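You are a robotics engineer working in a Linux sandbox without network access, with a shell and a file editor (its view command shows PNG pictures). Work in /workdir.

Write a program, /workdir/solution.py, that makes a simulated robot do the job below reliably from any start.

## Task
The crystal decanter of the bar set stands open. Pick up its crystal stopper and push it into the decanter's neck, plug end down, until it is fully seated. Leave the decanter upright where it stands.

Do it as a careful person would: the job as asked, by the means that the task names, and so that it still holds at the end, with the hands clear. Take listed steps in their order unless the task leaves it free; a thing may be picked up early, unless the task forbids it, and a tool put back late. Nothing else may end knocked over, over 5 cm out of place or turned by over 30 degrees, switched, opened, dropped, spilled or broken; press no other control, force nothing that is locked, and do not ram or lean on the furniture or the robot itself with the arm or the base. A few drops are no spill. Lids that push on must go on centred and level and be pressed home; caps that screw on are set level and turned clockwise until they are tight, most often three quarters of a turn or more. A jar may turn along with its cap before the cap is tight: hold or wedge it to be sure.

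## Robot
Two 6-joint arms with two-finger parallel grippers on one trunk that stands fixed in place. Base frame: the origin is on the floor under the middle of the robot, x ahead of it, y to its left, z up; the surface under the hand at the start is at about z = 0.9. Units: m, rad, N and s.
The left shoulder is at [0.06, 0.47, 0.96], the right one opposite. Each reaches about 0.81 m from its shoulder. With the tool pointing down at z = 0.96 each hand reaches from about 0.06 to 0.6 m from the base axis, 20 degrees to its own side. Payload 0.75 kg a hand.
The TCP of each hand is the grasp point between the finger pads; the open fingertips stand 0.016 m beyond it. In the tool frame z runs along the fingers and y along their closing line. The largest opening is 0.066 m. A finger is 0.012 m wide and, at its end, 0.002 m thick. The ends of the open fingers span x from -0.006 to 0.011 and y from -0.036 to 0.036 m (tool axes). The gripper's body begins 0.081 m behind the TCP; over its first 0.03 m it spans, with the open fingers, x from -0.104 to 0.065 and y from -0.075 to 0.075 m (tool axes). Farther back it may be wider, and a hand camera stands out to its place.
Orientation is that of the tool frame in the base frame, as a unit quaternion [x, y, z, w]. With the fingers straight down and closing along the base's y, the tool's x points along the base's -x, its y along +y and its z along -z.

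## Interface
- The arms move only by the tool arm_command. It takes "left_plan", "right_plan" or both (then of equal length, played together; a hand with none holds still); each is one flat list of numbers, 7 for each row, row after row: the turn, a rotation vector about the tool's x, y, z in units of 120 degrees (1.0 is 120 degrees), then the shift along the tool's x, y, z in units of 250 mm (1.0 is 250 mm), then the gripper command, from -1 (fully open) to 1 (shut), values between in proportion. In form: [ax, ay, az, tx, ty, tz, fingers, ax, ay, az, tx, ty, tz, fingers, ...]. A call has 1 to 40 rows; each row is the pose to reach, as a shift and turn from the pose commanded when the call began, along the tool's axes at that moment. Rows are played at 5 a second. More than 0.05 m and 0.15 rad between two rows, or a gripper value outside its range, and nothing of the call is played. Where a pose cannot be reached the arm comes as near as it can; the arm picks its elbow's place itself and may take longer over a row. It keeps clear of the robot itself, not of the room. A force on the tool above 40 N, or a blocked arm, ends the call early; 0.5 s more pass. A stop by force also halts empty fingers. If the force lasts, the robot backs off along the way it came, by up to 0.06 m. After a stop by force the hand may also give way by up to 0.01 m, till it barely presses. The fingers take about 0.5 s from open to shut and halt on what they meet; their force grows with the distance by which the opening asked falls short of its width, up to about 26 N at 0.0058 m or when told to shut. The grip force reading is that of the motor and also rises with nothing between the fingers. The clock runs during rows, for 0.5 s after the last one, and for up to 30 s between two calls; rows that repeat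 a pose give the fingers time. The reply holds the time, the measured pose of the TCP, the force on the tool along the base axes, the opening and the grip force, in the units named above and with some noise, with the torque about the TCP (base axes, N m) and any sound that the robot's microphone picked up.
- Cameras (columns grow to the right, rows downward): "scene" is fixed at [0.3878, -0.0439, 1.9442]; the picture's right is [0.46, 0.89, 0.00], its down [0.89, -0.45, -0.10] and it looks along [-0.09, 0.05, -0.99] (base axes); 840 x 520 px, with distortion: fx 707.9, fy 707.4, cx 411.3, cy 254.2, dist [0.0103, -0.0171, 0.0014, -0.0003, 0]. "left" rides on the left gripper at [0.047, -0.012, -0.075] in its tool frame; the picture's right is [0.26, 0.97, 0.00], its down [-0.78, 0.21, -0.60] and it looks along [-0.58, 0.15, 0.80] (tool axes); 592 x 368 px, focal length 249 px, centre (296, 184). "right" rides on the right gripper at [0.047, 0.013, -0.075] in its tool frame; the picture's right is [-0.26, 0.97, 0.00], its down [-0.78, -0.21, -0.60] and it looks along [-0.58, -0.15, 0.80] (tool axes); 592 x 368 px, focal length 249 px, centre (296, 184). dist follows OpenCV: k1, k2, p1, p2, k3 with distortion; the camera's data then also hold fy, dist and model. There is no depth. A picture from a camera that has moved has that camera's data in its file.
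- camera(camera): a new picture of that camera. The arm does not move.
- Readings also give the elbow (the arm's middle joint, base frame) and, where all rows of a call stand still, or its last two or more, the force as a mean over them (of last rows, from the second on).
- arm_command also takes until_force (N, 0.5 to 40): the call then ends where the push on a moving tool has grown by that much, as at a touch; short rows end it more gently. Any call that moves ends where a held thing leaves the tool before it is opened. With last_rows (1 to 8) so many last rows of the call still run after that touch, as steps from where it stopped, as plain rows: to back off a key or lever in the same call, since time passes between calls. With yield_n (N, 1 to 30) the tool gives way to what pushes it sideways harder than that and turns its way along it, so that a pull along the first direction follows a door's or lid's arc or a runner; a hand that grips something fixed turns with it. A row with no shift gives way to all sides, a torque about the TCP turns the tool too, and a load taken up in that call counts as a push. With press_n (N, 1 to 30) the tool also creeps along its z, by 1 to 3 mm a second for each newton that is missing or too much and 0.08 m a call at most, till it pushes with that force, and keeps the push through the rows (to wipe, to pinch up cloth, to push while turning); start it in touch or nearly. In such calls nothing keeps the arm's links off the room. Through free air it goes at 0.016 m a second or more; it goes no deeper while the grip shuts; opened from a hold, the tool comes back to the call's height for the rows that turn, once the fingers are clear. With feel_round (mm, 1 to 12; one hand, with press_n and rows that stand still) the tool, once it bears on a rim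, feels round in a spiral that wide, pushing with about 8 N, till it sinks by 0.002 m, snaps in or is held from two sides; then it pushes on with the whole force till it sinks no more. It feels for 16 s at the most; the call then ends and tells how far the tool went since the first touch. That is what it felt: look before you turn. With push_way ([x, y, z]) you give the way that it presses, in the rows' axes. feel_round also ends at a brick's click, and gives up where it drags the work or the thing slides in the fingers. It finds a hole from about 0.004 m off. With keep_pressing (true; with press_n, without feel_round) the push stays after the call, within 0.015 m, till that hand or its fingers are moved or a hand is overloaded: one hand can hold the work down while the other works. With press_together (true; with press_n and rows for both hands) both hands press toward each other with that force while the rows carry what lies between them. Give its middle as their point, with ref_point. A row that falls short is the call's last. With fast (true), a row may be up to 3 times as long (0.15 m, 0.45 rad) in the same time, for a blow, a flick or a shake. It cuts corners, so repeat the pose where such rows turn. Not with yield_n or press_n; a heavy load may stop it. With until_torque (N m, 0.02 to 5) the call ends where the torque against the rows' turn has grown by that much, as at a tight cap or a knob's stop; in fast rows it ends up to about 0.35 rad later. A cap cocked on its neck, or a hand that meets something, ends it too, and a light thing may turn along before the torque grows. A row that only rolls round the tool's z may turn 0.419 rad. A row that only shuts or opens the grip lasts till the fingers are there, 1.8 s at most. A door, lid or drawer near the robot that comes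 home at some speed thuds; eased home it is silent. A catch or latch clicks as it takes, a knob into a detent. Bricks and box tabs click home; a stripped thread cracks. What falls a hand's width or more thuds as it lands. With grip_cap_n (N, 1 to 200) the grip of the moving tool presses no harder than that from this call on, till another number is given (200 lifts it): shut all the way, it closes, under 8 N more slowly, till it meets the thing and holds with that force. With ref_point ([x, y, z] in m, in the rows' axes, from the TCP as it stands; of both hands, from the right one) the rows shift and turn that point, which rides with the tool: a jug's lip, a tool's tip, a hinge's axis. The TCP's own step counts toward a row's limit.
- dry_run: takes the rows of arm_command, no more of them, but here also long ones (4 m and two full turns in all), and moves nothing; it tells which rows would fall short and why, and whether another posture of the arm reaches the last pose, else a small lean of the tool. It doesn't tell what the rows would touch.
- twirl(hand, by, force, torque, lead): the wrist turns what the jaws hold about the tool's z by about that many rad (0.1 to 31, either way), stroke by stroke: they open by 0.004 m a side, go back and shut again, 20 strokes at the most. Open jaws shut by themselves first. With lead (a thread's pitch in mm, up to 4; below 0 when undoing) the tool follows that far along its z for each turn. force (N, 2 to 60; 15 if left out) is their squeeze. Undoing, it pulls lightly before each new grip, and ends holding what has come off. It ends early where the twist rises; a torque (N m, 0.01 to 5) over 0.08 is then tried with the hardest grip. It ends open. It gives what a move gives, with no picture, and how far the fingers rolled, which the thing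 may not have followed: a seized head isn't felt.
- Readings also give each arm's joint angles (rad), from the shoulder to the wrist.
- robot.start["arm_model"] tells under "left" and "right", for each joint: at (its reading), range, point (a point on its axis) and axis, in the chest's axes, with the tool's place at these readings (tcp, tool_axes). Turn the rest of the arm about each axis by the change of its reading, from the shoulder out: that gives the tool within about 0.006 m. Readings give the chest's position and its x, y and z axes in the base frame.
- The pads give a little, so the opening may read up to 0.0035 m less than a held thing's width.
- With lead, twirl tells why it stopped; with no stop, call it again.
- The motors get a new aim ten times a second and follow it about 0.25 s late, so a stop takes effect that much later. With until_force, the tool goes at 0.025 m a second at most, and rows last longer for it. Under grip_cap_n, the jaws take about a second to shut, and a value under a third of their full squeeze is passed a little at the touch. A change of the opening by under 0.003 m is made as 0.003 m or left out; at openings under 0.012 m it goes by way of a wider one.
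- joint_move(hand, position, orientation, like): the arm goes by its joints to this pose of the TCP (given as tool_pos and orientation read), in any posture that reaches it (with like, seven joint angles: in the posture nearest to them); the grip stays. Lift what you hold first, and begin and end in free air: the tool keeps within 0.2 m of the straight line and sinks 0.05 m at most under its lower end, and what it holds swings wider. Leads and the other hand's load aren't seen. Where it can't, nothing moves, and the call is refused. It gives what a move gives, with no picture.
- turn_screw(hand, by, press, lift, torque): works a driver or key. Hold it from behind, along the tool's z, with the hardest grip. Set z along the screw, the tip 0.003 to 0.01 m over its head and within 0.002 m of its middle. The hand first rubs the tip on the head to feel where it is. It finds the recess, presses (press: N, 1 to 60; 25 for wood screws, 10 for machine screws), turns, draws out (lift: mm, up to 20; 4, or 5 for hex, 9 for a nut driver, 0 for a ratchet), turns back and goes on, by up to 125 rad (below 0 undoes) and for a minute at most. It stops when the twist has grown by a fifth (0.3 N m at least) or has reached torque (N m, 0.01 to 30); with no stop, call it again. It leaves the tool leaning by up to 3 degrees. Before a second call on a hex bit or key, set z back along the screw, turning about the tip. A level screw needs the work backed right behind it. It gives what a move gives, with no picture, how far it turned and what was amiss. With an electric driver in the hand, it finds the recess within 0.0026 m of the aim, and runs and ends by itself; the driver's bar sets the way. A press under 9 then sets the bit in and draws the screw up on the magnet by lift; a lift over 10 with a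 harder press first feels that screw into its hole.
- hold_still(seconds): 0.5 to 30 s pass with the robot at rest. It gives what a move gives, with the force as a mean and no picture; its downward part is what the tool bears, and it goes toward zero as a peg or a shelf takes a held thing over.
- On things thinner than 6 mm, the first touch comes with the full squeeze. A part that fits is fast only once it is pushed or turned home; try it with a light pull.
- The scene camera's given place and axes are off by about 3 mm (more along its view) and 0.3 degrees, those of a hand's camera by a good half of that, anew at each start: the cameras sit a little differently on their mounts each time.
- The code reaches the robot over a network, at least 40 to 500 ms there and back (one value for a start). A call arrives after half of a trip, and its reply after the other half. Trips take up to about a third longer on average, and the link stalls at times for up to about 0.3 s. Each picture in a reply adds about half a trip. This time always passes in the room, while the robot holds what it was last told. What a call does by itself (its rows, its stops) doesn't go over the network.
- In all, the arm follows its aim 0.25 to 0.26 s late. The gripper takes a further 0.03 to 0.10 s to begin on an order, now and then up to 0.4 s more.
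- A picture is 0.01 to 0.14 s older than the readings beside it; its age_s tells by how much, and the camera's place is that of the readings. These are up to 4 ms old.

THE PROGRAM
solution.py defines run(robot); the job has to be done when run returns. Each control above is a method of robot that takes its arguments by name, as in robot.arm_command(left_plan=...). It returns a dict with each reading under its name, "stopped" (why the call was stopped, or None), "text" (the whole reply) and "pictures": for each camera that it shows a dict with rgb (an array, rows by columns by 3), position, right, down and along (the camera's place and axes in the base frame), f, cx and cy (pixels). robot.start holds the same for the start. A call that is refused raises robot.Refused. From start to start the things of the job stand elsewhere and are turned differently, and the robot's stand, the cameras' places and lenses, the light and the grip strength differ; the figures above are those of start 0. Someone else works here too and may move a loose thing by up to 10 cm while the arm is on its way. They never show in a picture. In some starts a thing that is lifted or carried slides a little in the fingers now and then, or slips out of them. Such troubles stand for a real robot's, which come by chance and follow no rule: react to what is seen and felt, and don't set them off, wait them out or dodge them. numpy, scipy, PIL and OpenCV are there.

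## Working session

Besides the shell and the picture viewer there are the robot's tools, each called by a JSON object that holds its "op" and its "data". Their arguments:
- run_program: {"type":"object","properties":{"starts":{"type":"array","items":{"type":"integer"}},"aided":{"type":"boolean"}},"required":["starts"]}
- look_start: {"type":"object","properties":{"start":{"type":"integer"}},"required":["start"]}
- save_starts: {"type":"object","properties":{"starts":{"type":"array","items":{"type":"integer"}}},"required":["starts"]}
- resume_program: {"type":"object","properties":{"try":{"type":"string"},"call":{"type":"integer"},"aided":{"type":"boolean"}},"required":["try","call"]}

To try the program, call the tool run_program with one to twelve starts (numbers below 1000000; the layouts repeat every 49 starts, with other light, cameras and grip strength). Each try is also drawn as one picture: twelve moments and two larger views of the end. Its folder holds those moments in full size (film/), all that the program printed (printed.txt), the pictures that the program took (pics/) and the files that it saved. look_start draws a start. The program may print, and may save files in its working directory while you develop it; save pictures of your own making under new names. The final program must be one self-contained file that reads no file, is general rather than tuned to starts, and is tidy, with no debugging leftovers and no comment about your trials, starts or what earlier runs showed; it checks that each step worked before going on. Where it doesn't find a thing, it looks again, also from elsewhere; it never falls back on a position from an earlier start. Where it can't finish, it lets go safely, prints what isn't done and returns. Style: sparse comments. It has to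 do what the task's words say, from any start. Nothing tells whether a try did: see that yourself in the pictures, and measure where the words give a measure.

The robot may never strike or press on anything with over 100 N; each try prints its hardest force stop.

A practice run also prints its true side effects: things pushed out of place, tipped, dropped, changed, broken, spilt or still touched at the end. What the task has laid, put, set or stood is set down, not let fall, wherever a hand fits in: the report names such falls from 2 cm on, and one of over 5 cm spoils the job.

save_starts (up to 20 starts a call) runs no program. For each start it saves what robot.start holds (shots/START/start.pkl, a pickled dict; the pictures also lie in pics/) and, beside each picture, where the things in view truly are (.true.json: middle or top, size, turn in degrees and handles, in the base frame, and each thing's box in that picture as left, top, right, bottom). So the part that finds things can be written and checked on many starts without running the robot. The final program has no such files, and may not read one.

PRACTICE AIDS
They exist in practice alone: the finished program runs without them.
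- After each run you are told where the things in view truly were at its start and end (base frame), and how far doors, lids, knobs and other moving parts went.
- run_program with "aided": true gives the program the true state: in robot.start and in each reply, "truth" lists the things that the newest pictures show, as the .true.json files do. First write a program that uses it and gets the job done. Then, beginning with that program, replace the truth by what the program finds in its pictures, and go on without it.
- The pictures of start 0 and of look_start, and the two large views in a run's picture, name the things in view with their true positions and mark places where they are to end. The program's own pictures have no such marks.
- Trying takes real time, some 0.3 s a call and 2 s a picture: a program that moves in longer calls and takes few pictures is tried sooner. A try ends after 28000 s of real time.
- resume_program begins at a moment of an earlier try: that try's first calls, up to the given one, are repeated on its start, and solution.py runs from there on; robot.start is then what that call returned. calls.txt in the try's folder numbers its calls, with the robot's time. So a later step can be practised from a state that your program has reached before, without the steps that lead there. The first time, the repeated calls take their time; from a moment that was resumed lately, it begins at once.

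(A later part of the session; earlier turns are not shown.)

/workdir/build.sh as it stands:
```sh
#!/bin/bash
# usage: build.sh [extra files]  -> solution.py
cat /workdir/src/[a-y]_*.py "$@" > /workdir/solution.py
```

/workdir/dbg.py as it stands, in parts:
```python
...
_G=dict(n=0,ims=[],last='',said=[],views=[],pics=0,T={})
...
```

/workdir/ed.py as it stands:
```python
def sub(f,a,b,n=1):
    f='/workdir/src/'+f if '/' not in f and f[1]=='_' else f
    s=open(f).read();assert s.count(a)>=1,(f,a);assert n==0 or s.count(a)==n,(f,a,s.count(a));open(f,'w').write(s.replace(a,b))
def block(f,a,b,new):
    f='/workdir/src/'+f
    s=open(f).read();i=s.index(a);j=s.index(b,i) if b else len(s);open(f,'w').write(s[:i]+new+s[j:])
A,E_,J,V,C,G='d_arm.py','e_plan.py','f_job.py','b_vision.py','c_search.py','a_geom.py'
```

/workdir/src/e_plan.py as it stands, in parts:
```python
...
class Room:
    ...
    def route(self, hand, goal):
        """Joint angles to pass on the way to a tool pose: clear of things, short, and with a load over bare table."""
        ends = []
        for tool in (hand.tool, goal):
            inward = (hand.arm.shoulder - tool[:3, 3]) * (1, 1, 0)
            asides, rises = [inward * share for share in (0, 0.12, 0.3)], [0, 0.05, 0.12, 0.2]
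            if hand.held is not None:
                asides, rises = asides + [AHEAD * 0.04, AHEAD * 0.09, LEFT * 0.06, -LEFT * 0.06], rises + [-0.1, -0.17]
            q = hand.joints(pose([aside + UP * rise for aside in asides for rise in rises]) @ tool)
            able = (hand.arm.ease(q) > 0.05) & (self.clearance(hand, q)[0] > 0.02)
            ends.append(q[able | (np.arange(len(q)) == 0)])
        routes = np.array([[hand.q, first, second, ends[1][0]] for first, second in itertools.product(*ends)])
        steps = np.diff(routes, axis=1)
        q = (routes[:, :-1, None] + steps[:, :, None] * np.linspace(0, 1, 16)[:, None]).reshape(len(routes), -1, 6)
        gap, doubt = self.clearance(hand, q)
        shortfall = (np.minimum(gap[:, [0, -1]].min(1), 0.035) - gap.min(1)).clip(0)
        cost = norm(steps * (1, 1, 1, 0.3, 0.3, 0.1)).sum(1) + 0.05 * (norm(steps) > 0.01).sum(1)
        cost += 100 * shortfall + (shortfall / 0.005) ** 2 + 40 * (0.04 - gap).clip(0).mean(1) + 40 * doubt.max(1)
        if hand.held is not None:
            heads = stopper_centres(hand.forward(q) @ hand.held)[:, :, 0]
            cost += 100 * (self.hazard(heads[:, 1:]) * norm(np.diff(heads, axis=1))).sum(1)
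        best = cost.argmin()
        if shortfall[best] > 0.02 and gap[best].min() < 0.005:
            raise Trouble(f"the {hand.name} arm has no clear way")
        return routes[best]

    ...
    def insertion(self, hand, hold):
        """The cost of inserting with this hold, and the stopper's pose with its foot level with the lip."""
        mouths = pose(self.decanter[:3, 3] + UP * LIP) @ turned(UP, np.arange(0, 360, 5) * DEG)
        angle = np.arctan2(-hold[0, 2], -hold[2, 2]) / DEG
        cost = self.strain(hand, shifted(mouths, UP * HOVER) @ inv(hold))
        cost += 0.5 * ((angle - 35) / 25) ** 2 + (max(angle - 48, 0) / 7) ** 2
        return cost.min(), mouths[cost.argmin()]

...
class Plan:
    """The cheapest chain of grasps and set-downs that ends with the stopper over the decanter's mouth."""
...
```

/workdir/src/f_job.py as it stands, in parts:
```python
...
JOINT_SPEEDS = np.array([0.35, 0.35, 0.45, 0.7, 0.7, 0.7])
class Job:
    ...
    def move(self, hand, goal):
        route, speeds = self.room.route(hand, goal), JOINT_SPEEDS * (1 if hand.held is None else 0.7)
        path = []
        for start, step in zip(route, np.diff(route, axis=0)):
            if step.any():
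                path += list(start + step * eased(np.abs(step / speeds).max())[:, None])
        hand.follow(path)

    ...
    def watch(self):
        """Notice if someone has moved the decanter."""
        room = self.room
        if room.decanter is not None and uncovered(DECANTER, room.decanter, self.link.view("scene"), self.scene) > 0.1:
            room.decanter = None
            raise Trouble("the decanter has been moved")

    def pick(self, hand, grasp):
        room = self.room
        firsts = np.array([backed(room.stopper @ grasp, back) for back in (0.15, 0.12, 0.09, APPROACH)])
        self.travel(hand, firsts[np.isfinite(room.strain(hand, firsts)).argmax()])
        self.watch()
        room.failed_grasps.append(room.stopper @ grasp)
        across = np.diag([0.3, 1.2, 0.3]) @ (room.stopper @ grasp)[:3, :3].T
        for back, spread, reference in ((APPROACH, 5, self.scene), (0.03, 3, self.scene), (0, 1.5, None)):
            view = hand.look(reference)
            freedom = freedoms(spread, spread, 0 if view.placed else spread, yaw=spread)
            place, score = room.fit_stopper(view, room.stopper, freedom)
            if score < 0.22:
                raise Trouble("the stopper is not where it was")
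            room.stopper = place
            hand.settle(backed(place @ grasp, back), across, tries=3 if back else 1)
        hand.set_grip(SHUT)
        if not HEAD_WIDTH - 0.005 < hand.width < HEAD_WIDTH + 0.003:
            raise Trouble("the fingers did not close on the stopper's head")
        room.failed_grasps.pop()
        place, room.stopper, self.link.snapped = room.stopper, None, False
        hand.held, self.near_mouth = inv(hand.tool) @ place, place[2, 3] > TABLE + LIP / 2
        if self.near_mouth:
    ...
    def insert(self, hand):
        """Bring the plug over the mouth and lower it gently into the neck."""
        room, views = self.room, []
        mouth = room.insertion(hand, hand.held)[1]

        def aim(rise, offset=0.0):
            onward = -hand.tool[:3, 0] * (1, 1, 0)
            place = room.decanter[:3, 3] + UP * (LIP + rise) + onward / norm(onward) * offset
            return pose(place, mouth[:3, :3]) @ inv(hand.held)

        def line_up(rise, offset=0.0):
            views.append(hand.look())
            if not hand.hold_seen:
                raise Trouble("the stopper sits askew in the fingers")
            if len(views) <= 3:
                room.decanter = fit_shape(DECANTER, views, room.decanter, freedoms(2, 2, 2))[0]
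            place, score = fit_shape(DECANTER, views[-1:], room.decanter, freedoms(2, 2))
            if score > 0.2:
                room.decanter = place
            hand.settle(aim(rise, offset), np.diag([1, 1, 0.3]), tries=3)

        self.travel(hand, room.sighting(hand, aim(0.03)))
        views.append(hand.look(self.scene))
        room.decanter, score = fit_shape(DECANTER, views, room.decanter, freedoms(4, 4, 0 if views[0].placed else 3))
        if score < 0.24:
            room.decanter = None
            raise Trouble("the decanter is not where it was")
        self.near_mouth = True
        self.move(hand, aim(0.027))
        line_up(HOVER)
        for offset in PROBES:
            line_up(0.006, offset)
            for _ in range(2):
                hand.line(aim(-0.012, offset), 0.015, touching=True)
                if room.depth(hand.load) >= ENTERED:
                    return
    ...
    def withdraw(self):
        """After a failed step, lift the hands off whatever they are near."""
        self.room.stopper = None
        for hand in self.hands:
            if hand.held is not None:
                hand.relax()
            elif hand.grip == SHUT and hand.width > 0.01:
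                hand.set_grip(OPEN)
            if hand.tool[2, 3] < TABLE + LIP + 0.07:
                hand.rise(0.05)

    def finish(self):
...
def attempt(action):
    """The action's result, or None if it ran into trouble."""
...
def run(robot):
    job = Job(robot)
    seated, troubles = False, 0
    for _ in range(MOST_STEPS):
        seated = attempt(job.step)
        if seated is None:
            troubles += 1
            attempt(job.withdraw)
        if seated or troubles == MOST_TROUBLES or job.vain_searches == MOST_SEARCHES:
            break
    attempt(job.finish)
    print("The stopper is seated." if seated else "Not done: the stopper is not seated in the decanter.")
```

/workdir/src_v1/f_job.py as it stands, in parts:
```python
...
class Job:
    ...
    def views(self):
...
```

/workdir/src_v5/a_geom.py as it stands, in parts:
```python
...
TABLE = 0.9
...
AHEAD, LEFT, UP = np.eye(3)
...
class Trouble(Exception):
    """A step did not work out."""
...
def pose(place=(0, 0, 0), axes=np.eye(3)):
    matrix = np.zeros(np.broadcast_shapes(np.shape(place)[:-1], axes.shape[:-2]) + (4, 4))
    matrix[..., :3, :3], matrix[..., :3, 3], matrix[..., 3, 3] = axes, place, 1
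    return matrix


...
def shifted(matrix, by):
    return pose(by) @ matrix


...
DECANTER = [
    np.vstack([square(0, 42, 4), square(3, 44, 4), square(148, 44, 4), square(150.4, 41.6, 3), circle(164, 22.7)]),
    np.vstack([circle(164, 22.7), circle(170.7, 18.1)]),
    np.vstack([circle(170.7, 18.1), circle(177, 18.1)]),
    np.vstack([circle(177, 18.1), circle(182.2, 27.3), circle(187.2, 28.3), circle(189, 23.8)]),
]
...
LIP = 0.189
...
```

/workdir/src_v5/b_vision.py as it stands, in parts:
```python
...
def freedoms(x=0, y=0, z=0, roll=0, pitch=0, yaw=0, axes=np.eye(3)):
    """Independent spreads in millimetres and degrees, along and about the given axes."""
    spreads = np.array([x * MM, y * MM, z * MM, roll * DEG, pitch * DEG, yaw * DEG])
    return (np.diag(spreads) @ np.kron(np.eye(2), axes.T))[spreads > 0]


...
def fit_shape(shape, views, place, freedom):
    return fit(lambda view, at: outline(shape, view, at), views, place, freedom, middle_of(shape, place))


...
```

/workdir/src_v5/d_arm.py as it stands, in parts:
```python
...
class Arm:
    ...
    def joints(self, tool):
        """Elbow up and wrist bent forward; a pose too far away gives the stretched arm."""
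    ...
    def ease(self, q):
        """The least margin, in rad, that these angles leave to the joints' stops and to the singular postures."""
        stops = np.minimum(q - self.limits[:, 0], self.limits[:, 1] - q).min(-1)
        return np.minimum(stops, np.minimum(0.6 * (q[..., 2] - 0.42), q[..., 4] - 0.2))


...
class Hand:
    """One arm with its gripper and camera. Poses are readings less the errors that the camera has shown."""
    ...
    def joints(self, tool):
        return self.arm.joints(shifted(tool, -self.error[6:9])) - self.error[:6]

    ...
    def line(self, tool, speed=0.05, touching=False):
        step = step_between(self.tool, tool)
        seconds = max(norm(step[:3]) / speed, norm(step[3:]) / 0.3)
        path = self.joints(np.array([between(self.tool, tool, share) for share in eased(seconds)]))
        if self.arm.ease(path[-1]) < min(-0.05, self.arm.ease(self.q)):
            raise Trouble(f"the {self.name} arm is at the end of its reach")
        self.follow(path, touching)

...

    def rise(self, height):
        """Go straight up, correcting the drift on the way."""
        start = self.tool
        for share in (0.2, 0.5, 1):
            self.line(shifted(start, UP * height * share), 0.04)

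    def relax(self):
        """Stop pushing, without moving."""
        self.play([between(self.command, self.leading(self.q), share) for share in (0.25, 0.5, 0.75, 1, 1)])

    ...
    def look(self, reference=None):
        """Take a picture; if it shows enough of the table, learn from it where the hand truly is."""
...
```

```bash
cd /workdir && cp -r src src_v6 && cat > /tmp/e.py <<'E'
from ed import *
block(A,'    def rise(self, height):','    def relax(','''    def rise(self, height):
        """Go straight up, correcting the drift on the way, and draw in where the arm's reach ends."""
        start = self.tool
        ways = UP + (self.arm.shoulder - start[:3, 3]) * (1, 1, 0) * np.linspace(0, 2, 11)[:, None]
        for share in (0.2, 0.5, 1):
            tools = pose(ways * height * share) @ start
            self.line(tools[self.arm.ease(self.joints(tools)).clip(None, 0).argmax()], 0.04)

''')
sub(E_,'''        ends = []
        for tool in (hand.tool, goal):''','''        if hand.arm.ease(hand.joints(goal)) < 0:
            raise Trouble(f"the {hand.name} arm does not reach that far")
        ends = []
        for tool in (hand.tool, goal):''')
sub(J,'''        mouth = room.insertion(hand, hand.held)[1]

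        def aim(''','''        mouth = room.insertion(hand, hand.held)[1]

        def aim(''')
sub(J,'''        views.append(hand.look(self.scene))
        room.decanter, score = fit_shape(DECANTER, views, room.decanter, freedoms(4, 4, 0 if views[0].placed else 3))
        if score < 0.24:
            room.decanter = None
            raise Trouble("the decanter is not where it was")
''','''        self.watch()
        views.append(hand.look(self.scene))
        room.decanter, score = fit_shape(DECANTER, views, room.decanter, freedoms(4, 4, 0 if views[0].placed else 3))
        if score < 0.18:
            room.decanter = None
            raise Trouble("the decanter is not where it was")
        cost, mouth = room.insertion(hand, hand.held)
        if not (hand.hold_seen and np.isfinite(cost)):
            raise Trouble("the stopper has turned in the fingers")
''')
sub(J,'''            if hand.tool[2, 3] < TABLE + LIP + 0.07:
                hand.rise(0.05)
''','''            if hand.tool[2, 3] < TABLE + LIP + 0.09:
                hand.rise(0.05)
        return True
''')
sub(J,'''            attempt(job.withdraw)
''','''            attempt(job.withdraw) or attempt(job.withdraw)
''')
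E
PYTHONPATH=. python /tmp/e.py; cat dbg2.py dbg3.py
```

```text
_press=Job.press
def _forced(self,hand):
    if _G.get('forced'): return _press(self,hand)
    _G['forced']=1
    mode=int(abs(self.room.decanter[0,3])*1e4)%2
    _G['said'].append('FORCED%d'%mode)
    if mode:
        hand.set_grip(OPEN);hand.grip=SHUT;hand.grip=OPEN
        raise Trouble('forced drop')
    rel=self.release
    def release(h):
        del self.release
        h.line(shifted(h.tool,UP*.014),0.02,touching=True);h.line(shifted(h.tool,-UP*.004),0.02,touching=True);h.relax()
        rel(h)
    self.release=release
    return _press(self,hand)
Job.press=_forced


_pick,_insert,_unc=Job.pick,Job.insert,uncovered
def _mode(self):
    return _G.setdefault('mode',int(abs(self.room.decanter[0,3])*1e5)%4)
def _fp(self,hand,grasp):
    m=_mode(self)
    if m<2 and not _G.get('forced'):
        _G['forced']=1;a=self.room.decanter[1,3]*1e4
        self.room.stopper=shifted(self.room.stopper,np.array([np.cos(a),abs(np.sin(a)),0])*(0.022,0.06)[m]);_G['said'].append('FORCED%d'%m)
    return _pick(self,hand,grasp)
def _fi(self,hand):
    if _mode(self)==3 and not _G.get('forced'):
        _G['forced']=1;a=self.room.decanter[1,3]*1e4
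        self.room.decanter=shifted(self.room.decanter,np.array([np.cos(a),np.sin(a),0])*0.018);_G['said'].append('FORCED3')
    return _insert(self,hand)
def uncovered(*a):
    j=_G['job'];u=_unc(*a);log('  uncovered %.3f'%u)
    if _mode(j)==2 and j.holder and not _G.get('forced'):
        _G['forced']=1;_G['said'].append('FORCED2');return 1
    return u
Job.pick,Job.insert=_fp,_fi
```

```bash
cd /workdir && cat > /tmp/e.py <<'E'
from ed import *
block(A,'    def rise(self, height):','    def relax(','''    def within_reach(self, tool):
        """The pose, drawn in toward the shoulder if it lies beyond the arm's reach."""
        tools = pose((self.arm.shoulder - tool[:3, 3]) * (1, 1, 0) * np.linspace(0, 0.12, 25)[:, None]) @ tool
        return tools[self.arm.ease(self.joints(tools)).clip(None, 0).argmax()]

    def rise(self, height):
        """Go straight up, correcting the drift on the way."""
        start = self.tool
        for share in (0.2, 0.5, 1):
            self.line(self.within_reach(shifted(start, UP * height * share)), 0.04)

''')
sub(E_,'''        if hand.arm.ease(hand.joints(goal)) < 0:
            raise Trouble(f"the {hand.name} arm does not reach that far")
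''','')
sub(J,'''        route, speeds = self.room.route(hand, goal), JOINT_SPEEDS * (1 if hand.held is None else 0.7)
        path = []
''','''        route, path = self.room.route(hand, hand.within_reach(goal)), []
        speeds = JOINT_SPEEDS * (1 if hand.held is None else 0.7)
''')
E
PYTHONPATH=. python /tmp/e.py; cat > dbg4.py <<'E'


_set=Hand.settle
def _fset(self,tool,*a,**k):
    _set(self,tool,*a,**k)
    if sys._getframe(1).f_code.co_name=='line_up':
        _G['lu']=_G.get('lu',0)+1
        if _G['lu']==2:
            _G['said'].append('FORCED');raise Trouble('forced at the lip')
Hand.settle=_fset
_stand=Plan.stand
def _fstand(self,hand):
    if _G.get('lu')==2 and not _G.get('forced'):
        _G['forced']=1;return _G['job'].taken_from
    return _stand(self,hand)
Plan.stand=_fstand
E
./build.sh dbg.py; python -c "import solution" ; rm -f log.txt
```

```text
(no output)
```

{"op": "run_program", "data": {"starts": [72,77,81,82,83,84,85,86], "aided": true}}

```text
start 72: the program ran to its end; ended at 114 s after 53 calls; force stops 0; side effects: none; picture: runs/037_start72/film.png
truly, at the start (base frame, m): crystal decanter middle [0.472, -0.02, 0.994], turned 15.0 degrees; crystal stopper middle [0.43, 0.15, 0.932], turned -90.0 degrees; sticky notes middle [0.585, 0.355, 0.905], turned -108.0 degrees; stoneware mug middle [0.682, 0.243, 0.955], turned -90.0 degrees
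truly, at the end (base frame, m): crystal decanter middle [0.472, -0.02, 0.994], turned 15.0 degrees; sticky notes middle [0.585, 0.355, 0.905], turned -108.0 degrees; felt buffing block middle [0.625, 0.465, 0.916], turned -15.0 degrees
truly, parts that move: tablet lid turns from 0 (shut) to 126 (open) degrees: 126.5 at the start, 126.5 to 126.5 on the way, 126.5 at the end
sur; picL; insL; v; v; v; preL; on_; The stopper is seated. | ([0.472, -0.02, 1.099], 0)

start 77: the program ran to its end; ended at 84 s after 44 calls; force stops 0; side effects: none; picture: runs/037_start77/film.png
truly, at the start (base frame, m): crystal decanter middle [0.456, -0.03, 0.994], turned 134.0 degrees; sticky notes middle [0.585, 0.355, 0.905], turned -108.0 degrees; felt buffing block middle [0.625, 0.465, 0.916], turned -15.0 degrees; crystal stopper middle [0.43, 0.15, 0.932], turned -90.0 degrees
truly, at the end (base frame, m): crystal decanter middle [0.456, -0.03, 0.994], turned 134.0 degrees; sticky notes middle [0.585, 0.355, 0.905], turned -108.0 degrees
truly, parts that move: tablet lid turns from 0 (shut) to 126 (open) degrees: 126.5 at the start, 126.5 to 126.5 on the way, 126.5 at the end
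sur; picL; insL; v; preL; on_; The stopper is seated. | ([0.456, -0.03, 1.099], 0)

start 81: the program ran to its end; ended at 103 s after 44 calls; force stops 0; side effects: none; picture: runs/037_start81/film.png
truly, at the start (base frame, m): crystal decanter middle [0.456, -0.205, 0.994], turned 5.0 degrees; crystal stopper middle [0.43, 0.1, 0.932], turned -90.0 degrees; felt buffing block middle [0.625, 0.415, 0.916], turned -15.0 degrees; sticky notes middle [0.585, 0.305, 0.905], turned -108.0 degrees
truly, at the end (base frame, m): crystal decanter middle [0.456, -0.205, 0.994], turned 5.0 degrees; crystal stopper middle [0.456, -0.205, 1.099], turned -121.0 degrees
truly, parts that move: tablet lid turns from 0 (shut) to 126 (open) degrees: 126.5 at the start, 126.5 to 126.5 on the way, 126.5 at the end
sur; picR; insR; v; preR; on_; The stopper is seated. | ([0.456, -0.205, 1.099], 0)

start 82: the program ran to its end; ended at 160 s after 80 calls; force stops 0; side effects: none; picture: runs/037_start82/film.png
truly, at the start (base frame, m): crystal decanter middle [0.349, -0.157, 0.994], turned -65.0 degrees; sticky notes middle [0.535, 0.355, 0.905], turned -108.0 degrees; felt buffing block middle [0.575, 0.465, 0.916], turned -15.0 degrees; crystal stopper middle [0.38, 0.15, 0.932], turned -90.0 degrees
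truly, at the end (base frame, m): crystal decanter middle [0.349, -0.157, 0.994], turned -65.0 degrees; crystal stopper middle [0.349, -0.157, 1.099], turned -45.0 degrees; sticky notes middle [0.535, 0.355, 0.905], turned -108.0 degrees; felt buffing block middle [0.575, 0.465, 0.916], turned -15.0 degrees
truly, parts that move: tablet lid turns from 0 (shut) to 126 (open) degrees: 126.5 at the start, 126.5 to 126.5 on the way, 126.5 at the end
sur; picL; setL; picR; insR; v; v; v; preR; on_; The stopper is seated. | ([0.349, -0.157, 1.099], 0)

start 83: the program ran to its end; ended at 279 s after 128 calls; force stops 0; side effects: none; picture: runs/037_start83/film.png
truly, at the start (base frame, m): crystal decanter middle [0.38, -0.107, 0.994], turned 174.0 degrees; sticky notes middle [0.585, 0.355, 0.905], turned -108.0 degrees; felt buffing block middle [0.625, 0.465, 0.916], turned -15.0 degrees; crystal stopper middle [0.43, 0.15, 0.932], turned -90.0 degrees
truly, at the end (base frame, m): crystal decanter middle [0.38, -0.107, 0.994], turned 174.0 degrees; crystal stopper middle [0.38, -0.107, 1.099], turned 45.0 degrees; sticky notes middle [0.585, 0.355, 0.905], turned -108.0 degrees
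truly, parts that move: tablet lid turns from 0 (shut) to 126 (open) degrees: 126.5 at the start, 126.5 to 126.5 on the way, 126.5 at the end
sur; picL; setL; picR; insR; Trouble: the stopper slipped out of the fingers.; sur; picR; insR; Trouble: the stopper slipped out of the fingers.; sur; picR; insR; v; v; v; preR; on_; The stopper is seated. | ([0.38, -0.107, 1.099], 0)

start 84: the program ran to its end; ended at 132 s after 69 calls; force stops 0; side effects: none; picture: runs/037_start84/film.png
truly, at the start (base frame, m): crystal decanter middle [0.373, -0.159, 0.994], turned 156.0 degrees; sticky notes middle [0.535, 0.355, 0.905], turned -108.0 degrees; felt buffing block middle [0.575, 0.465, 0.916], turned -15.0 degrees; crystal stopper middle [0.38, 0.15, 0.932], turned -90.0 degrees; cut glass tumbler middle [0.628, -0.274, 0.958], turned -69.0 degrees; leather coaster middle [0.63, -0.275, 0.911], turned -90.0 degrees
truly, at the end (base frame, m): crystal decanter middle [0.373, -0.159, 0.994], turned 156.0 degrees; crystal stopper middle [0.373, -0.159, 1.099], turned -134.0 degrees; sticky notes middle [0.535, 0.355, 0.905], turned -108.0 degrees; felt buffing block middle [0.575, 0.465, 0.916], turned -15.0 degrees
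truly, parts that move: tablet lid turns from 0 (shut) to 126 (open) degrees: 126.5 at the start, 126.5 to 126.5 on the way, 126.5 at the end
sur; picL; setL; picR; insR; v; preR; on_; The stopper is seated. | ([0.373, -0.159, 1.099], 0)

start 85: the program ran to its end; ended at 189 s after 95 calls; force stops 0; side effects: none; picture: runs/037_start85/film.png
truly, at the start (base frame, m): crystal decanter middle [0.317, -0.128, 0.994], turned -179.0 degrees; sticky notes middle [0.535, 0.355, 0.905], turned -108.0 degrees; felt buffing block middle [0.575, 0.465, 0.916], turned -15.0 degrees; crystal stopper middle [0.38, 0.15, 0.932], turned -90.0 degrees; cut glass tumbler middle [0.628, -0.274, 0.958], turned -69.0 degrees; leather coaster middle [0.63, -0.275, 0.911], turned -90.0 degrees
truly, at the end (base frame, m): crystal decanter middle [0.317, -0.128, 0.994], turned -179.0 degrees; crystal stopper middle [0.317, -0.128, 1.099], turned 145.0 degrees; sticky notes middle [0.535, 0.355, 0.905], turned -108.0 degrees; felt buffing block middle [0.575, 0.465, 0.916], turned -15.0 degrees
truly, parts that move: tablet lid turns from 0 (shut) to 126 (open) degrees: 126.5 at the start, 126.5 to 126.5 on the way, 126.5 at the end
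sur; picL; Trouble: the stopper slipped out of the fingers.; sur; picL; setL; picR; insR; v; preR; on_; The stopper is seated. | ([0.317, -0.128, 1.099], 0)

start 86: the program ran to its end; ended at 88 s after 44 calls; force stops 0; side effects: none; picture: runs/037_start86/film.png
truly, at the start (base frame, m): crystal decanter middle [0.42, -0.002, 0.994], turned -19.0 degrees; crystal stopper middle [0.48, 0.2, 0.932], turned -90.0 degrees
truly, at the end (base frame, m): crystal decanter middle [0.42, -0.002, 0.994], turned -19.0 degrees
truly, parts that move: tablet lid turns from 0 (shut) to 126 (open) degrees: 126.5 at the start, 126.5 to 126.5 on the way, 126.5 at the end
sur; picL; insL; v; preL; on_; The stopper is seated. | ([0.42, -0.002, 1.099], 0)
```

```bash
cd /workdir && for s in 72 82 83; do echo "#### $s"; tac runs/037_start$s/log.txt | awk '/== press/{f=1} f{print} /== insert/{if(f)exit}' | tac | grep -v tile | cut -c1-190; done; cat t23.py
```

```text
#### 72
== insert t 51.7 call 21 left
    TRUE sto [0.45, 0.091, 1.151] y-135.0 t10 dec [0.472, -0.02, 0.994] y15.0 t0
  look left NOT PLACED [0. 0. 0. 0. 0. 0.] held 0.38 d [ 0.2  0.1 -0.6] [ 0.1 -0.2 -0.3] at [ 442.1   99.3 1121. ]
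  fit insert D 0.46 [468.4 -16.8 900.9] d [-1.3  0.1  0.9  0.   0.   0. ]
    TRUE sto [0.473, -0.023, 1.15] y-140.0 t2 dec [0.472, -0.02, 0.994] y15.0 t0
  look left - [0. 0. 0. 0. 0. 0.] held 0.43 d [ 0.1 -0.4  0.3] [-0.1 -0.3  0.8] at [ 471.   -18.8 1118.9]
  fit line_up D 0.41 [467.6 -15.5 901. ] d [-0.8  1.3  0.1  0.   0.   0. ]
  fit line_up D 0.21 [467.7 -15.  901. ] d [0.  0.5 0.  0.  0.  0. ]
  settle 3 [ 0.7 -0.  -0.8  0.1  0.5 -0.1]
    TRUE sto [0.47, -0.018, 1.134] y-140.0 t0 dec [0.472, -0.02, 0.994] y15.0 t0
  look left - [0. 0. 0. 0. 0. 0.] held 0.35 d [-0.5 -1.1 -0.5] [-1.1  1.5  1.4] at [ 466.1  -12.7 1102.7]
  fit line_up D 0.34 [468.1 -15.5 900.3] d [ 0.4 -0.5 -0.7  0.   0.   0. ]
  fit line_up D 0.30 [466.5 -14.4 900.3] d [-1.5  1.1  0.   0.   0.   0. ]
  settle 2 [-0.1  0.4  0.2 -0.2 -0.   0. ]
    call 33 t 74.9 [0.4649, -0.0211, 1.1339] [13.1, -17.1, 7.1] 0.0604 
    call 34 t 77.0 [0.4655, -0.019, 1.1297] [-11.9, 15.4, -10.8] 0.0604 
    TRUE sto [0.47, -0.019, 1.136] y-140.0 t3 dec [0.472, -0.02, 0.994] y14.0 t0
  look left - [0. 0. 0. 0. 0. 0.] held 0.41 d [0.5 1.1 0.4] [ 1.3 -1.8 -1. ] at [ 467.3  -16.6 1105. ]
  fit line_up D 0.27 [472.  -16.8 897.3] d [2.7 0.1 0.  0.  0.  0. ]
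  settle 3 [ 2.2 -0.6  1.8  0.3  0.4  0.1]
    call 40 t 86.7 [0.47, -0.027, 1.1169] [16.9, -21.7, 10.1] 0.0604 
== press t 86.7 call 40 left
#### 82
== insert t 103.8 call 49 right
    TRUE sto [0.376, -0.226, 1.155] y-53.0 t24 dec [0.349, -0.157, 0.994] y-65.0 t0
    TRUE sto [0.376, -0.227, 1.155] y-53.0 t24 dec [0.349, -0.157, 0.994] y-65.0 t0
  look right placed [-0.4 -0.4 -0.5 -0.1  0.  -0.1] held 0.38 d [ 0.  -0.2  0.4] [-0.2 -0.1 -0. ] at [ 372.1 -231.4 1125.3]
  fit insert D 0.36 [ 355.5 -155.2  900. ] d [1.  0.6 0.  0.  0.  0. ]
    TRUE sto [0.347, -0.158, 1.15] y-45.0 t0 dec [0.349, -0.157, 0.994] y-65.0 t0
  look right - [0. 0. 0. 0. 0. 0.] held 0.33 d [ 0.2  0.1 -0.2] [-0.1  0.2  0. ] at [ 353.  -156.3 1117.6]
  fit line_up D 0.41 [ 355.8 -154.3  899. ] d [ 0.2  0.8 -1.   0.   0.   0. ]
  fit line_up D 0.46 [ 355.8 -154.3  899. ] d [0.  0.1 0.  0.  0.  0. ]
  settle 3 [ 1.1 -1.7  0.4  0.1  0.3  0.6]
    TRUE sto [0.35, -0.158, 1.131] y-46.0 t0 dec [0.349, -0.157, 0.994] y-65.0 t0
  look right - [0. 0. 0. 0. 0. 0.] held 0.34 d [-0.1 -0.1 -0. ] [ 0.1 -0.3  0.2] at [ 356.5 -155.8 1099.1]
  fit line_up D 0.41 [ 356.  -154.3  898.8] d [ 0.2 -0.  -0.2  0.   0.   0. ]
  fit line_up D 0.42 [ 356.2 -154.4  898.8] d [ 0.2 -0.1  0.   0.   0.   0. ]
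  settle 3 [-0.1  0.3  0.4 -0.1  0.   0.1]
    call 62 t 127.6 [0.3493, -0.1533, 1.1401] [7.7, 9.6, 11.4] 0.0603 
    call 63 t 129.6 [0.3489, -0.1531, 1.1401] [-2.8, -6.2, 0.0] 0.0603 
    TRUE sto [0.349, -0.156, 1.133] y-45.0 t0 dec [0.349, -0.157, 0.994] y-65.0 t0
  look right - [0. 0. 0. 0. 0. 0.] held 0.35 d [0.  0.  0.1] [-0.  -0.1  0.1] at [ 354.9 -153.9 1100.9]
  fit line_up D 0.41 [ 355.3 -154.8  899.3] d [-0.5 -0.1  0.   0.   0.   0. ]
  settle 3 [ 2.6  0.3  0.6 -0.2  0.7 -0.2]
    call 69 t 138.6 [0.3495, -0.1527, 1.1292] [10.6, 11.3, 6.9] 0.0603 
== press t 138.6 call 69 right
#### 83
== insert t 229.3 call 103 right
    TRUE sto [0.4, -0.217, 1.151] y36.0 t8 dec [0.38, -0.107, 0.994] y174.0 t0
  look right placed [ 0.4  0.1  0.   0.1 -0.  -0.1] held 0.38 d [-1.5 -0.1  3.6] [-0.3 -0.4  0.3] at [ 397.  -221.2 1120.5]
  fit insert D 0.36 [ 381.  -109.4  900. ] d [-0.7 -0.4  0.   0.   0.   0. ]
    TRUE sto [0.379, -0.109, 1.15] y44.0 t1 dec [0.38, -0.107, 0.994] y174.0 t0
  look right - [0. 0. 0. 0. 0. 0.] held 0.39 d [ 0. -0. -0.] [-0.2 -0.3 -0.2] at [ 381.1 -110.6 1119.8]
  fit line_up D 0.30 [ 381.5 -108.9  900.4] d [0.5 0.5 0.4 0.  0.  0. ]
  fit line_up D 0.33 [ 382.9 -107.9  900.4] d [1.5 1.  0.  0.  0.  0. ]
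  settle 1 [-0.6  0.6 -1.4 -0.4 -0.3 -0. ]
    TRUE sto [0.381, -0.106, 1.133] y45.0 t0 dec [0.38, -0.107, 0.994] y174.0 t0
  look right - [0. 0. 0. 0. 0. 0.] held 0.40 d [ 0.  -0.  -0.1] [0.1 0.2 0. ] at [ 382.3 -107.3 1102.9]
  fit line_up D 0.29 [ 383.8 -107.2  899.2] d [ 0.8  0.7 -1.2  0.   0.   0. ]
  fit line_up D 0.32 [ 384.1 -106.9  899.2] d [0.3 0.4 0.  0.  0.  0. ]
  settle 1 [-0.3 -0.4 -0.5  0.2  0.1  0.1]
    call 113 t 251.2 [0.3842, -0.1089, 1.1387] [9.2, 11.4, 15.6] 0.0604 
    call 114 t 253.3 [0.3843, -0.1089, 1.1388] [3.0, 2.1, 15.3] 0.0604 
    TRUE sto [0.381, -0.107, 1.127] y44.0 t0 dec [0.38, -0.107, 0.994] y174.0 t0
  look right - [0. 0. 0. 0. 0. 0.] held 0.38 d [2.1 0.  3.5] [ 0.3 -0.2  0.3] at [ 382.4 -108.1 1097.2]
  fit line_up D 0.33 [ 382.8 -107.8  901.3] d [ 0.1 -0.   0.   0.   0.   0. ]
  settle 0 [ 0.3 -0.  -1.1  0.2 -0.3  0.5]
    call 117 t 258.0 [0.3833, -0.1082, 1.1309] [10.5, 13.2, 9.8] 0.0604 
== press t 258.0 call 117 right
from dev import *
import os
R=[]
for d in sorted(glob.glob('runs/03[1-9]_start*')):
    if not os.path.exists(d+'/views.pkl'): continue
    V=pickle.load(open(d+'/views.pkl','rb'));L=open(d+'/log.txt').read()
    for i,w in enumerate(V[:-1]):
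        if w['who']=='line_up' and V[i-1]['who']=='line_up' and V[i-2]['who']=='insert':
            T=w['truth']
            if 'crystal stopper' not in T or 'crystal decanter' not in T: continue
            Dn=V[i+1]['decanter']
            if Dn is None: continue
            S=w['tool']@w['held'];me=apply(S,UP*.032)-apply(Dn,UP*.094)
            tr=np.subtract(T['crystal stopper']['centre'],T['crystal decanter']['centre'])
            h=-w['tool'][:3,0]*(1,1,0);h/=norm(h);e=(tr-me)*1000
            n=0
            while V[i+n]['who']=='line_up' and i+n+1<len(V): n+=1
            R.append([int(d[5:8]),int(d.split('start')[1]),w['hand']=='right',180-lean_of(w['tool'])/DEG,e@h,e@np.cross(UP,h),e[2],T['crystal stopper']['tilt'],lean_of(S)/DEG,V[i-2]['placed'],n])
R=np.array(R,float);np.set_printoptions(precision=1)
print('run start right tilt along aside z tilt_true tilt_me placed tries');print(R[R[:,-1]>1])
for k in (0,1):
    r=R[(R[:,2]==k)&(np.abs(R[:,4:6]).max(1)<8)];print(k,len(r),r[:,3:9].mean(0),r[:,3:9].std(0),'corr along,z',np.corrcoef(r[:,4],r[:,6])[0,1].round(2),'tilt',np.corrcoef(r[:,4],r[:,3])[0,1].round(2))
print(np.bincount(R[:,-1].astype(int)))
print(R[R[:,-1]==1][:,4:6].T)
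```

```bash
cd /workdir && ./build.sh dbg.py dbg4.py && python -c "import solution"; rm -f log.txt
```

```text
(no output)
```

{"op": "run_program", "data": {"starts": [121,110,117,126,90,87], "aided": true}}

```text
start 121: the program ran to its end; ended at 175 s after 98 calls; force stops 0; side effects: none; picture: runs/038_start121/film.png
truly, at the start (base frame, m): crystal decanter middle [0.472, -0.02, 0.994], turned 15.0 degrees; sticky notes middle [0.585, 0.355, 0.905], turned -108.0 degrees; felt buffing block middle [0.625, 0.465, 0.916], turned -15.0 degrees; crystal stopper middle [0.43, 0.15, 0.932], turned -90.0 degrees
truly, at the end (base frame, m): crystal decanter middle [0.472, -0.02, 0.994], turned 15.0 degrees; sticky notes middle [0.585, 0.355, 0.905], turned -108.0 degrees
truly, parts that move: tablet lid turns from 0 (shut) to 126 (open) degrees: 126.5 at the start, 126.5 to 126.5 on the way, 126.5 at the end
sur; picL; insL; FORCED; Trouble: forced at the lip.; setL; picL; insL; v; preL; on_; The stopper is seated. | ([0.472, -0.02, 1.099], 0)

start 110: the program ran to its end; ended at 169 s after 85 calls; force stops 0; side effects: none; picture: runs/038_start110/film.png
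truly, at the start (base frame, m): crystal decanter middle [0.422, -0.058, 0.994], turned 88.0 degrees; crystal stopper middle [0.43, 0.15, 0.932], turned -90.0 degrees
truly, at the end (base frame, m): crystal decanter middle [0.422, -0.058, 0.994], turned 88.0 degrees; sticky notes middle [0.585, 0.355, 0.905], turned -108.0 degrees; felt buffing block middle [0.625, 0.465, 0.916], turned -15.0 degrees
truly, parts that move: tablet lid turns from 0 (shut) to 126 (open) degrees: 126.5 at the start, 126.5 to 126.5 on the way, 126.5 at the end
sur; picL; insL; FORCED; Trouble: forced at the lip.; setL; picL; insL; v; preL; on_; The stopper is seated. | ([0.422, -0.058, 1.099], 0)

start 117: the program ran to its end; ended at 449 s after 196 calls; force stops 0; side effects: none; picture: runs/038_start117/film.png
truly, at the start (base frame, m): crystal decanter middle [0.377, -0.092, 0.994], turned -83.0 degrees; crystal stopper middle [0.43, 0.2, 0.932], turned -90.0 degrees
truly, at the end (base frame, m): crystal decanter middle [0.377, -0.092, 0.994], turned -83.0 degrees; crystal stopper middle [0.377, -0.092, 1.099], turned 139.0 degrees; sticky notes middle [0.585, 0.405, 0.905], turned -108.0 degrees
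truly, parts that move: tablet lid turns from 0 (shut) to 126 (open) degrees: 126.5 at the start, 126.5 to 126.5 on the way, 126.5 at the end
sur; picL; insL; FORCED; Trouble: forced at the lip.; setL; picL; insL; Trouble: the stopper has turned in the fingers.; setL; picR; Trouble: the stopper slipped out of the fingers.; sur; picL; insL; Trouble: the stopper slipped out of the fingers.; sur; picL; insL; Trouble: the stopper slipped out of the fingers.; sur; picR; insR; v; preR; on_; The stopper is seated. | ([0.377, -0.092, 1.099], 0)

start 126: the program ran to its end; ended at 172 s after 92 calls; force stops 0; side effects: none; picture: runs/038_start126/film.png
truly, at the start (base frame, m): crystal decanter middle [0.456, -0.03, 0.994], turned 134.0 degrees; crystal stopper middle [0.43, 0.15, 0.932], turned -90.0 degrees; sticky notes middle [0.585, 0.355, 0.905], turned -108.0 degrees
truly, at the end (base frame, m): crystal decanter middle [0.456, -0.03, 0.994], turned 134.0 degrees; sticky notes middle [0.585, 0.355, 0.905], turned -108.0 degrees
truly, parts that move: tablet lid turns from 0 (shut) to 126 (open) degrees: 126.5 at the start, 126.5 to 126.5 on the way, 126.5 at the end
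sur; picL; insL; FORCED; Trouble: forced at the lip.; setL; picL; insL; v; preL; on_; The stopper is seated. | ([0.456, -0.03, 1.099], 0)

start 90: the program ran to its end; ended at 183 s after 93 calls; force stops 0; side effects: none; picture: runs/038_start90/film.png
truly, at the start (base frame, m): crystal decanter middle [0.462, -0.022, 0.994], turned -8.0 degrees; crystal stopper middle [0.43, 0.1, 0.932], turned -90.0 degrees
truly, at the end (base frame, m): crystal decanter middle [0.462, -0.022, 0.994], turned -8.0 degrees
truly, parts that move: tablet lid turns from 0 (shut) to 126 (open) degrees: 126.5 at the start, 126.5 to 126.5 on the way, 126.5 at the end
sur; picL; insL; FORCED; Trouble: forced at the lip.; setL; picL; insL; v; preL; on_; The stopper is seated. | ([0.462, -0.022, 1.099], 0)

start 87: the program ran to its end; ended at 192 s after 112 calls; force stops 0; side effects: none; picture: runs/038_start87/film.png
truly, at the start (base frame, m): crystal decanter middle [0.513, -0.08, 0.994], turned 98.0 degrees; crystal stopper middle [0.48, 0.15, 0.932], turned -90.0 degrees; sticky notes middle [0.635, 0.355, 0.905], turned -108.0 degrees; felt buffing block middle [0.675, 0.465, 0.916], turned -15.0 degrees
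truly, at the end (base frame, m): crystal decanter middle [0.513, -0.08, 0.994], turned 99.0 degrees
truly, parts that move: tablet lid turns from 0 (shut) to 126 (open) degrees: 126.5 at the start, 126.5 to 126.5 on the way, 126.5 at the end
sur; picL; setL; picR; insR; FORCED; Trouble: forced at the lip.; setR; picR; insR; v; preR; on_; The stopper is seated. | ([0.513, -0.08, 1.099], 0)
```

```bash
cd /workdir && ./build.sh dbg.py
```

```text
(no output)
```

{"op": "run_program", "data": {"starts": [88,89,91,92,93,94,95,96,97,98,99,100], "aided": true}}

```text
start 88: the program ran to its end; ended at 86 s after 42 calls; force stops 0; side effects: none; picture: runs/039_start88/film.png
truly, at the start (base frame, m): crystal decanter middle [0.346, 0.053, 0.994], turned 119.0 degrees; crystal stopper middle [0.43, 0.2, 0.932], turned -90.0 degrees
truly, at the end (base frame, m): crystal decanter middle [0.346, 0.053, 0.994], turned 119.0 degrees; sticky notes middle [0.585, 0.405, 0.905], turned -108.0 degrees; crystal stopper middle [0.346, 0.053, 1.099], turned -54.0 degrees
truly, parts that move: tablet lid turns from 0 (shut) to 126 (open) degrees: 126.5 at the start, 126.5 to 126.5 on the way, 126.5 at the end
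sur; picL; insL; v; preL; on_; The stopper is seated. | ([0.346, 0.053, 1.099], 0)

start 89: the program ran to its end; ended at 135 s after 78 calls; force stops 0; side effects: none; picture: runs/039_start89/film.png
truly, at the start (base frame, m): crystal decanter middle [0.359, -0.136, 0.994], turned 124.0 degrees; crystal stopper middle [0.43, 0.1, 0.932], turned -90.0 degrees; felt buffing block middle [0.625, 0.415, 0.916], turned -15.0 degrees; sticky notes middle [0.585, 0.305, 0.905], turned -108.0 degrees
truly, at the end (base frame, m): crystal decanter middle [0.359, -0.136, 0.994], turned 124.0 degrees; crystal stopper middle [0.359, -0.136, 1.099], turned -39.0 degrees
truly, parts that move: tablet lid turns from 0 (shut) to 126 (open) degrees: 126.5 at the start, 126.5 to 126.5 on the way, 126.5 at the end
sur; picL; setL; picR; insR; v; v; v; preR; on_; The stopper is seated. | ([0.359, -0.136, 1.099], 0)

start 91: the program ran to its end; ended at 198 s after 100 calls; force stops 0; side effects: none; picture: runs/039_start91/film.png
truly, at the start (base frame, m): crystal decanter middle [0.41, -0.143, 0.994], turned -36.0 degrees; crystal stopper middle [0.38, 0.2, 0.932], turned -90.0 degrees; sticky notes middle [0.535, 0.405, 0.905], turned -108.0 degrees; felt buffing block middle [0.575, 0.515, 0.916], turned -15.0 degrees; cut glass tumbler middle [0.628, -0.224, 0.958], turned -69.0 degrees; leather coaster middle [0.63, -0.225, 0.911], turned -90.0 degrees; stoneware mug middle [0.632, 0.293, 0.955], turned -90.0 degrees
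truly, at the end (base frame, m): crystal decanter middle [0.41, -0.143, 0.994], turned -36.0 degrees; crystal stopper middle [0.41, -0.143, 1.099], turned -140.0 degrees; sticky notes middle [0.535, 0.405, 0.905], turned -108.0 degrees; felt buffing block middle [0.575, 0.515, 0.916], turned -15.0 degrees
truly, parts that move: tablet lid turns from 0 (shut) to 126 (open) degrees: 126.5 at the start, 126.5 to 126.5 on the way, 126.5 at the end
sur; picL; Trouble: the stopper slipped out of the fingers.; sur; picL; setL; picR; insR; v; v; v; preR; on_; The stopper is seated. | ([0.41, -0.143, 1.099], 0)

start 92: the program ran to its end; ended at 138 s after 70 calls; force stops 0; side effects: none; picture: runs/039_start92/film.png
truly, at the start (base frame, m): crystal decanter middle [0.434, -0.085, 0.994], turned -3.0 degrees; felt buffing block middle [0.625, 0.415, 0.916], turned -15.0 degrees; sticky notes middle [0.585, 0.305, 0.905], turned -108.0 degrees; crystal stopper middle [0.43, 0.1, 0.932], turned -90.0 degrees
truly, at the end (base frame, m): crystal decanter middle [0.434, -0.085, 0.994], turned -3.0 degrees; crystal stopper middle [0.434, -0.085, 1.099], turned -45.0 degrees
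truly, parts that move: tablet lid turns from 0 (shut) to 126 (open) degrees: 126.5 at the start, 126.5 to 126.5 on the way, 126.5 at the end
sur; picL; setL; picR; insR; v; preR; on_; The stopper is seated. | ([0.434, -0.085, 1.099], 0)

start 93: the program ran to its end; ended at 133 s after 68 calls; force stops 0; side effects: none; picture: runs/039_start93/film.png
truly, at the start (base frame, m): crystal decanter middle [0.424, -0.112, 0.994], turned 164.0 degrees; crystal stopper middle [0.48, 0.1, 0.932], turned -90.0 degrees
truly, at the end (base frame, m): crystal decanter middle [0.424, -0.112, 0.994], turned 164.0 degrees; crystal stopper middle [0.424, -0.112, 1.099], turned -135.0 degrees
truly, parts that move: tablet lid turns from 0 (shut) to 126 (open) degrees: 126.5 at the start, 126.5 to 126.5 on the way, 126.5 at the end
sur; picL; setL; picR; insR; v; preR; on_; The stopper is seated. | ([0.424, -0.112, 1.099], 0)

start 94: the program ran to its end; ended at 93 s after 46 calls; force stops 0; side effects: none; picture: runs/039_start94/film.png
truly, at the start (base frame, m): crystal decanter middle [0.349, -0.203, 0.994], turned 114.0 degrees; felt buffing block middle [0.575, 0.415, 0.916], turned -15.0 degrees; sticky notes middle [0.535, 0.305, 0.905], turned -108.0 degrees; cut glass tumbler middle [0.628, -0.324, 0.958], turned -69.0 degrees; leather coaster middle [0.631, -0.325, 0.911], turned -90.0 degrees; granite tooling slab middle [0.605, 0.625, 0.92], turned -90.0 degrees
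truly, at the end (base frame, m): crystal decanter middle [0.349, -0.203, 0.994], turned 114.0 degrees; crystal stopper middle [0.349, -0.203, 1.099], turned -140.0 degrees; felt buffing block middle [0.575, 0.415, 0.916], turned -15.0 degrees; sticky notes middle [0.535, 0.305, 0.905], turned -108.0 degrees; cut glass tumbler middle [0.628, -0.324, 0.958], turned -69.0 degrees
truly, parts that move: tablet lid turns from 0 (shut) to 126 (open) degrees: 126.5 at the start, 126.5 to 126.5 on the way, 126.5 at the end
sur; picR; insR; v; preR; on_; The stopper is seated. | ([0.349, -0.203, 1.099], 0)

start 95: the program ran to its end; ended at 99 s after 45 calls; force stops 0; side effects: none; picture: runs/039_start95/film.png
truly, at the start (base frame, m): crystal decanter middle [0.286, -0.071, 0.994], turned 53.0 degrees; crystal stopper middle [0.38, 0.1, 0.932], turned -90.0 degrees; felt buffing block middle [0.575, 0.415, 0.916], turned -15.0 degrees; sticky notes middle [0.535, 0.305, 0.905], turned -108.0 degrees; granite tooling slab middle [0.605, 0.625, 0.92], turned -90.0 degrees
truly, at the end (base frame, m): crystal decanter middle [0.286, -0.071, 0.994], turned 53.0 degrees; crystal stopper middle [0.286, -0.071, 1.099], turned -65.0 degrees; sticky notes middle [0.535, 0.305, 0.905], turned -108.0 degrees
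truly, parts that move: tablet lid turns from 0 (shut) to 126 (open) degrees: 126.5 at the start, 126.5 to 126.5 on the way, 126.5 at the end
sur; picL; insL; v; preL; on_; The stopper is seated. | ([0.286, -0.071, 1.099], 0)

start 96: the program ran to its end; ended at 138 s after 71 calls; force stops 0; side effects: none; picture: runs/039_start96/film.png
truly, at the start (base frame, m): crystal decanter middle [0.377, -0.111, 0.994], turned 80.0 degrees; sticky notes middle [0.535, 0.355, 0.905], turned -108.0 degrees; felt buffing block middle [0.575, 0.465, 0.916], turned -15.0 degrees; crystal stopper middle [0.38, 0.15, 0.932], turned -90.0 degrees
truly, at the end (base frame, m): crystal decanter middle [0.377, -0.111, 0.994], turned 80.0 degrees; crystal stopper middle [0.377, -0.111, 1.099], turned -40.0 degrees; sticky notes middle [0.535, 0.355, 0.905], turned -108.0 degrees; felt buffing block middle [0.575, 0.465, 0.916], turned -15.0 degrees
truly, parts that move: tablet lid turns from 0 (shut) to 126 (open) degrees: 126.5 at the start, 126.5 to 126.5 on the way, 126.5 at the end
sur; picL; setL; picR; insR; v; preR; on_; The stopper is seated. | ([0.377, -0.111, 1.099], 0)

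start 97: the program ran to its end; ended at 78 s after 42 calls; force stops 0; side effects: none; picture: runs/039_start97/film.png
truly, at the start (base frame, m): crystal decanter middle [0.446, 0.021, 0.994], turned 57.0 degrees; crystal stopper middle [0.43, 0.2, 0.932], turned -90.0 degrees
truly, at the end (base frame, m): crystal decanter middle [0.446, 0.021, 0.994], turned 57.0 degrees; sticky notes middle [0.585, 0.405, 0.905], turned -108.0 degrees
truly, parts that move: tablet lid turns from 0 (shut) to 126 (open) degrees: 126.5 at the start, 126.5 to 126.5 on the way, 126.5 at the end
sur; picL; insL; v; preL; on_; The stopper is seated. | ([0.446, 0.021, 1.099], 0)

start 98: the program ran to its end; ended at 97 s after 47 calls; force stops 0; side effects: none; picture: runs/039_start98/film.png
truly, at the start (base frame, m): crystal decanter middle [0.434, -0.122, 0.994], turned 70.0 degrees; crystal stopper middle [0.38, 0.1, 0.932], turned -90.0 degrees; felt buffing block middle [0.575, 0.415, 0.916], turned -15.0 degrees; sticky notes middle [0.535, 0.305, 0.905], turned -108.0 degrees; granite tooling slab middle [0.605, 0.625, 0.92], turned -90.0 degrees
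truly, at the end (base frame, m): crystal decanter middle [0.434, -0.122, 0.994], turned 69.0 degrees; crystal stopper middle [0.434, -0.122, 1.099], turned -135.0 degrees; felt buffing block middle [0.575, 0.415, 0.916], turned -15.0 degrees; sticky notes middle [0.535, 0.305, 0.905], turned -108.0 degrees
truly, parts that move: tablet lid turns from 0 (shut) to 126 (open) degrees: 126.5 at the start, 126.5 to 126.5 on the way, 126.5 at the end
sur; picR; insR; v; preR; on_; The stopper is seated. | ([0.434, -0.122, 1.099], 0)

start 99: the program ran to its end; ended at 153 s after 66 calls; force stops 0; side effects: none; picture: runs/039_start99/film.png
truly, at the start (base frame, m): crystal decanter middle [0.37, -0.059, 0.994], turned 14.0 degrees; sticky notes middle [0.585, 0.355, 0.905], turned -108.0 degrees; felt buffing block middle [0.625, 0.465, 0.916], turned -15.0 degrees; crystal stopper middle [0.43, 0.15, 0.932], turned -90.0 degrees
truly, at the end (base frame, m): crystal decanter middle [0.37, -0.059, 0.994], turned 14.0 degrees; crystal stopper middle [0.37, -0.059, 1.099], turned -61.0 degrees; sticky notes middle [0.585, 0.355, 0.905], turned -108.0 degrees
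truly, parts that move: tablet lid turns from 0 (shut) to 126 (open) degrees: 126.5 at the start, 126.5 to 126.5 on the way, 126.5 at the end
sur; picL; insL; v; preL; on_; The stopper is seated. | ([0.37, -0.059, 1.099], 0)

start 100: the program ran to its end; ended at 159 s after 84 calls; force stops 0; side effects: none; picture: runs/039_start100/film.png
truly, at the start (base frame, m): crystal decanter middle [0.48, -0.137, 0.994], turned -29.0 degrees; crystal stopper middle [0.48, 0.2, 0.932], turned -90.0 degrees; sticky notes middle [0.635, 0.405, 0.905], turned -108.0 degrees
truly, at the end (base frame, m): crystal decanter middle [0.48, -0.137, 0.994], turned -29.0 degrees; crystal stopper middle [0.48, -0.137, 1.099], turned -141.0 degrees
truly, parts that move: tablet lid turns from 0 (shut) to 126 (open) degrees: 126.5 at the start, 126.5 to 126.5 on the way, 126.5 at the end
sur; picL; setL; picR; insR; v; preR; on_; The stopper is seated. | ([0.48, -0.137, 1.099], 0)
```

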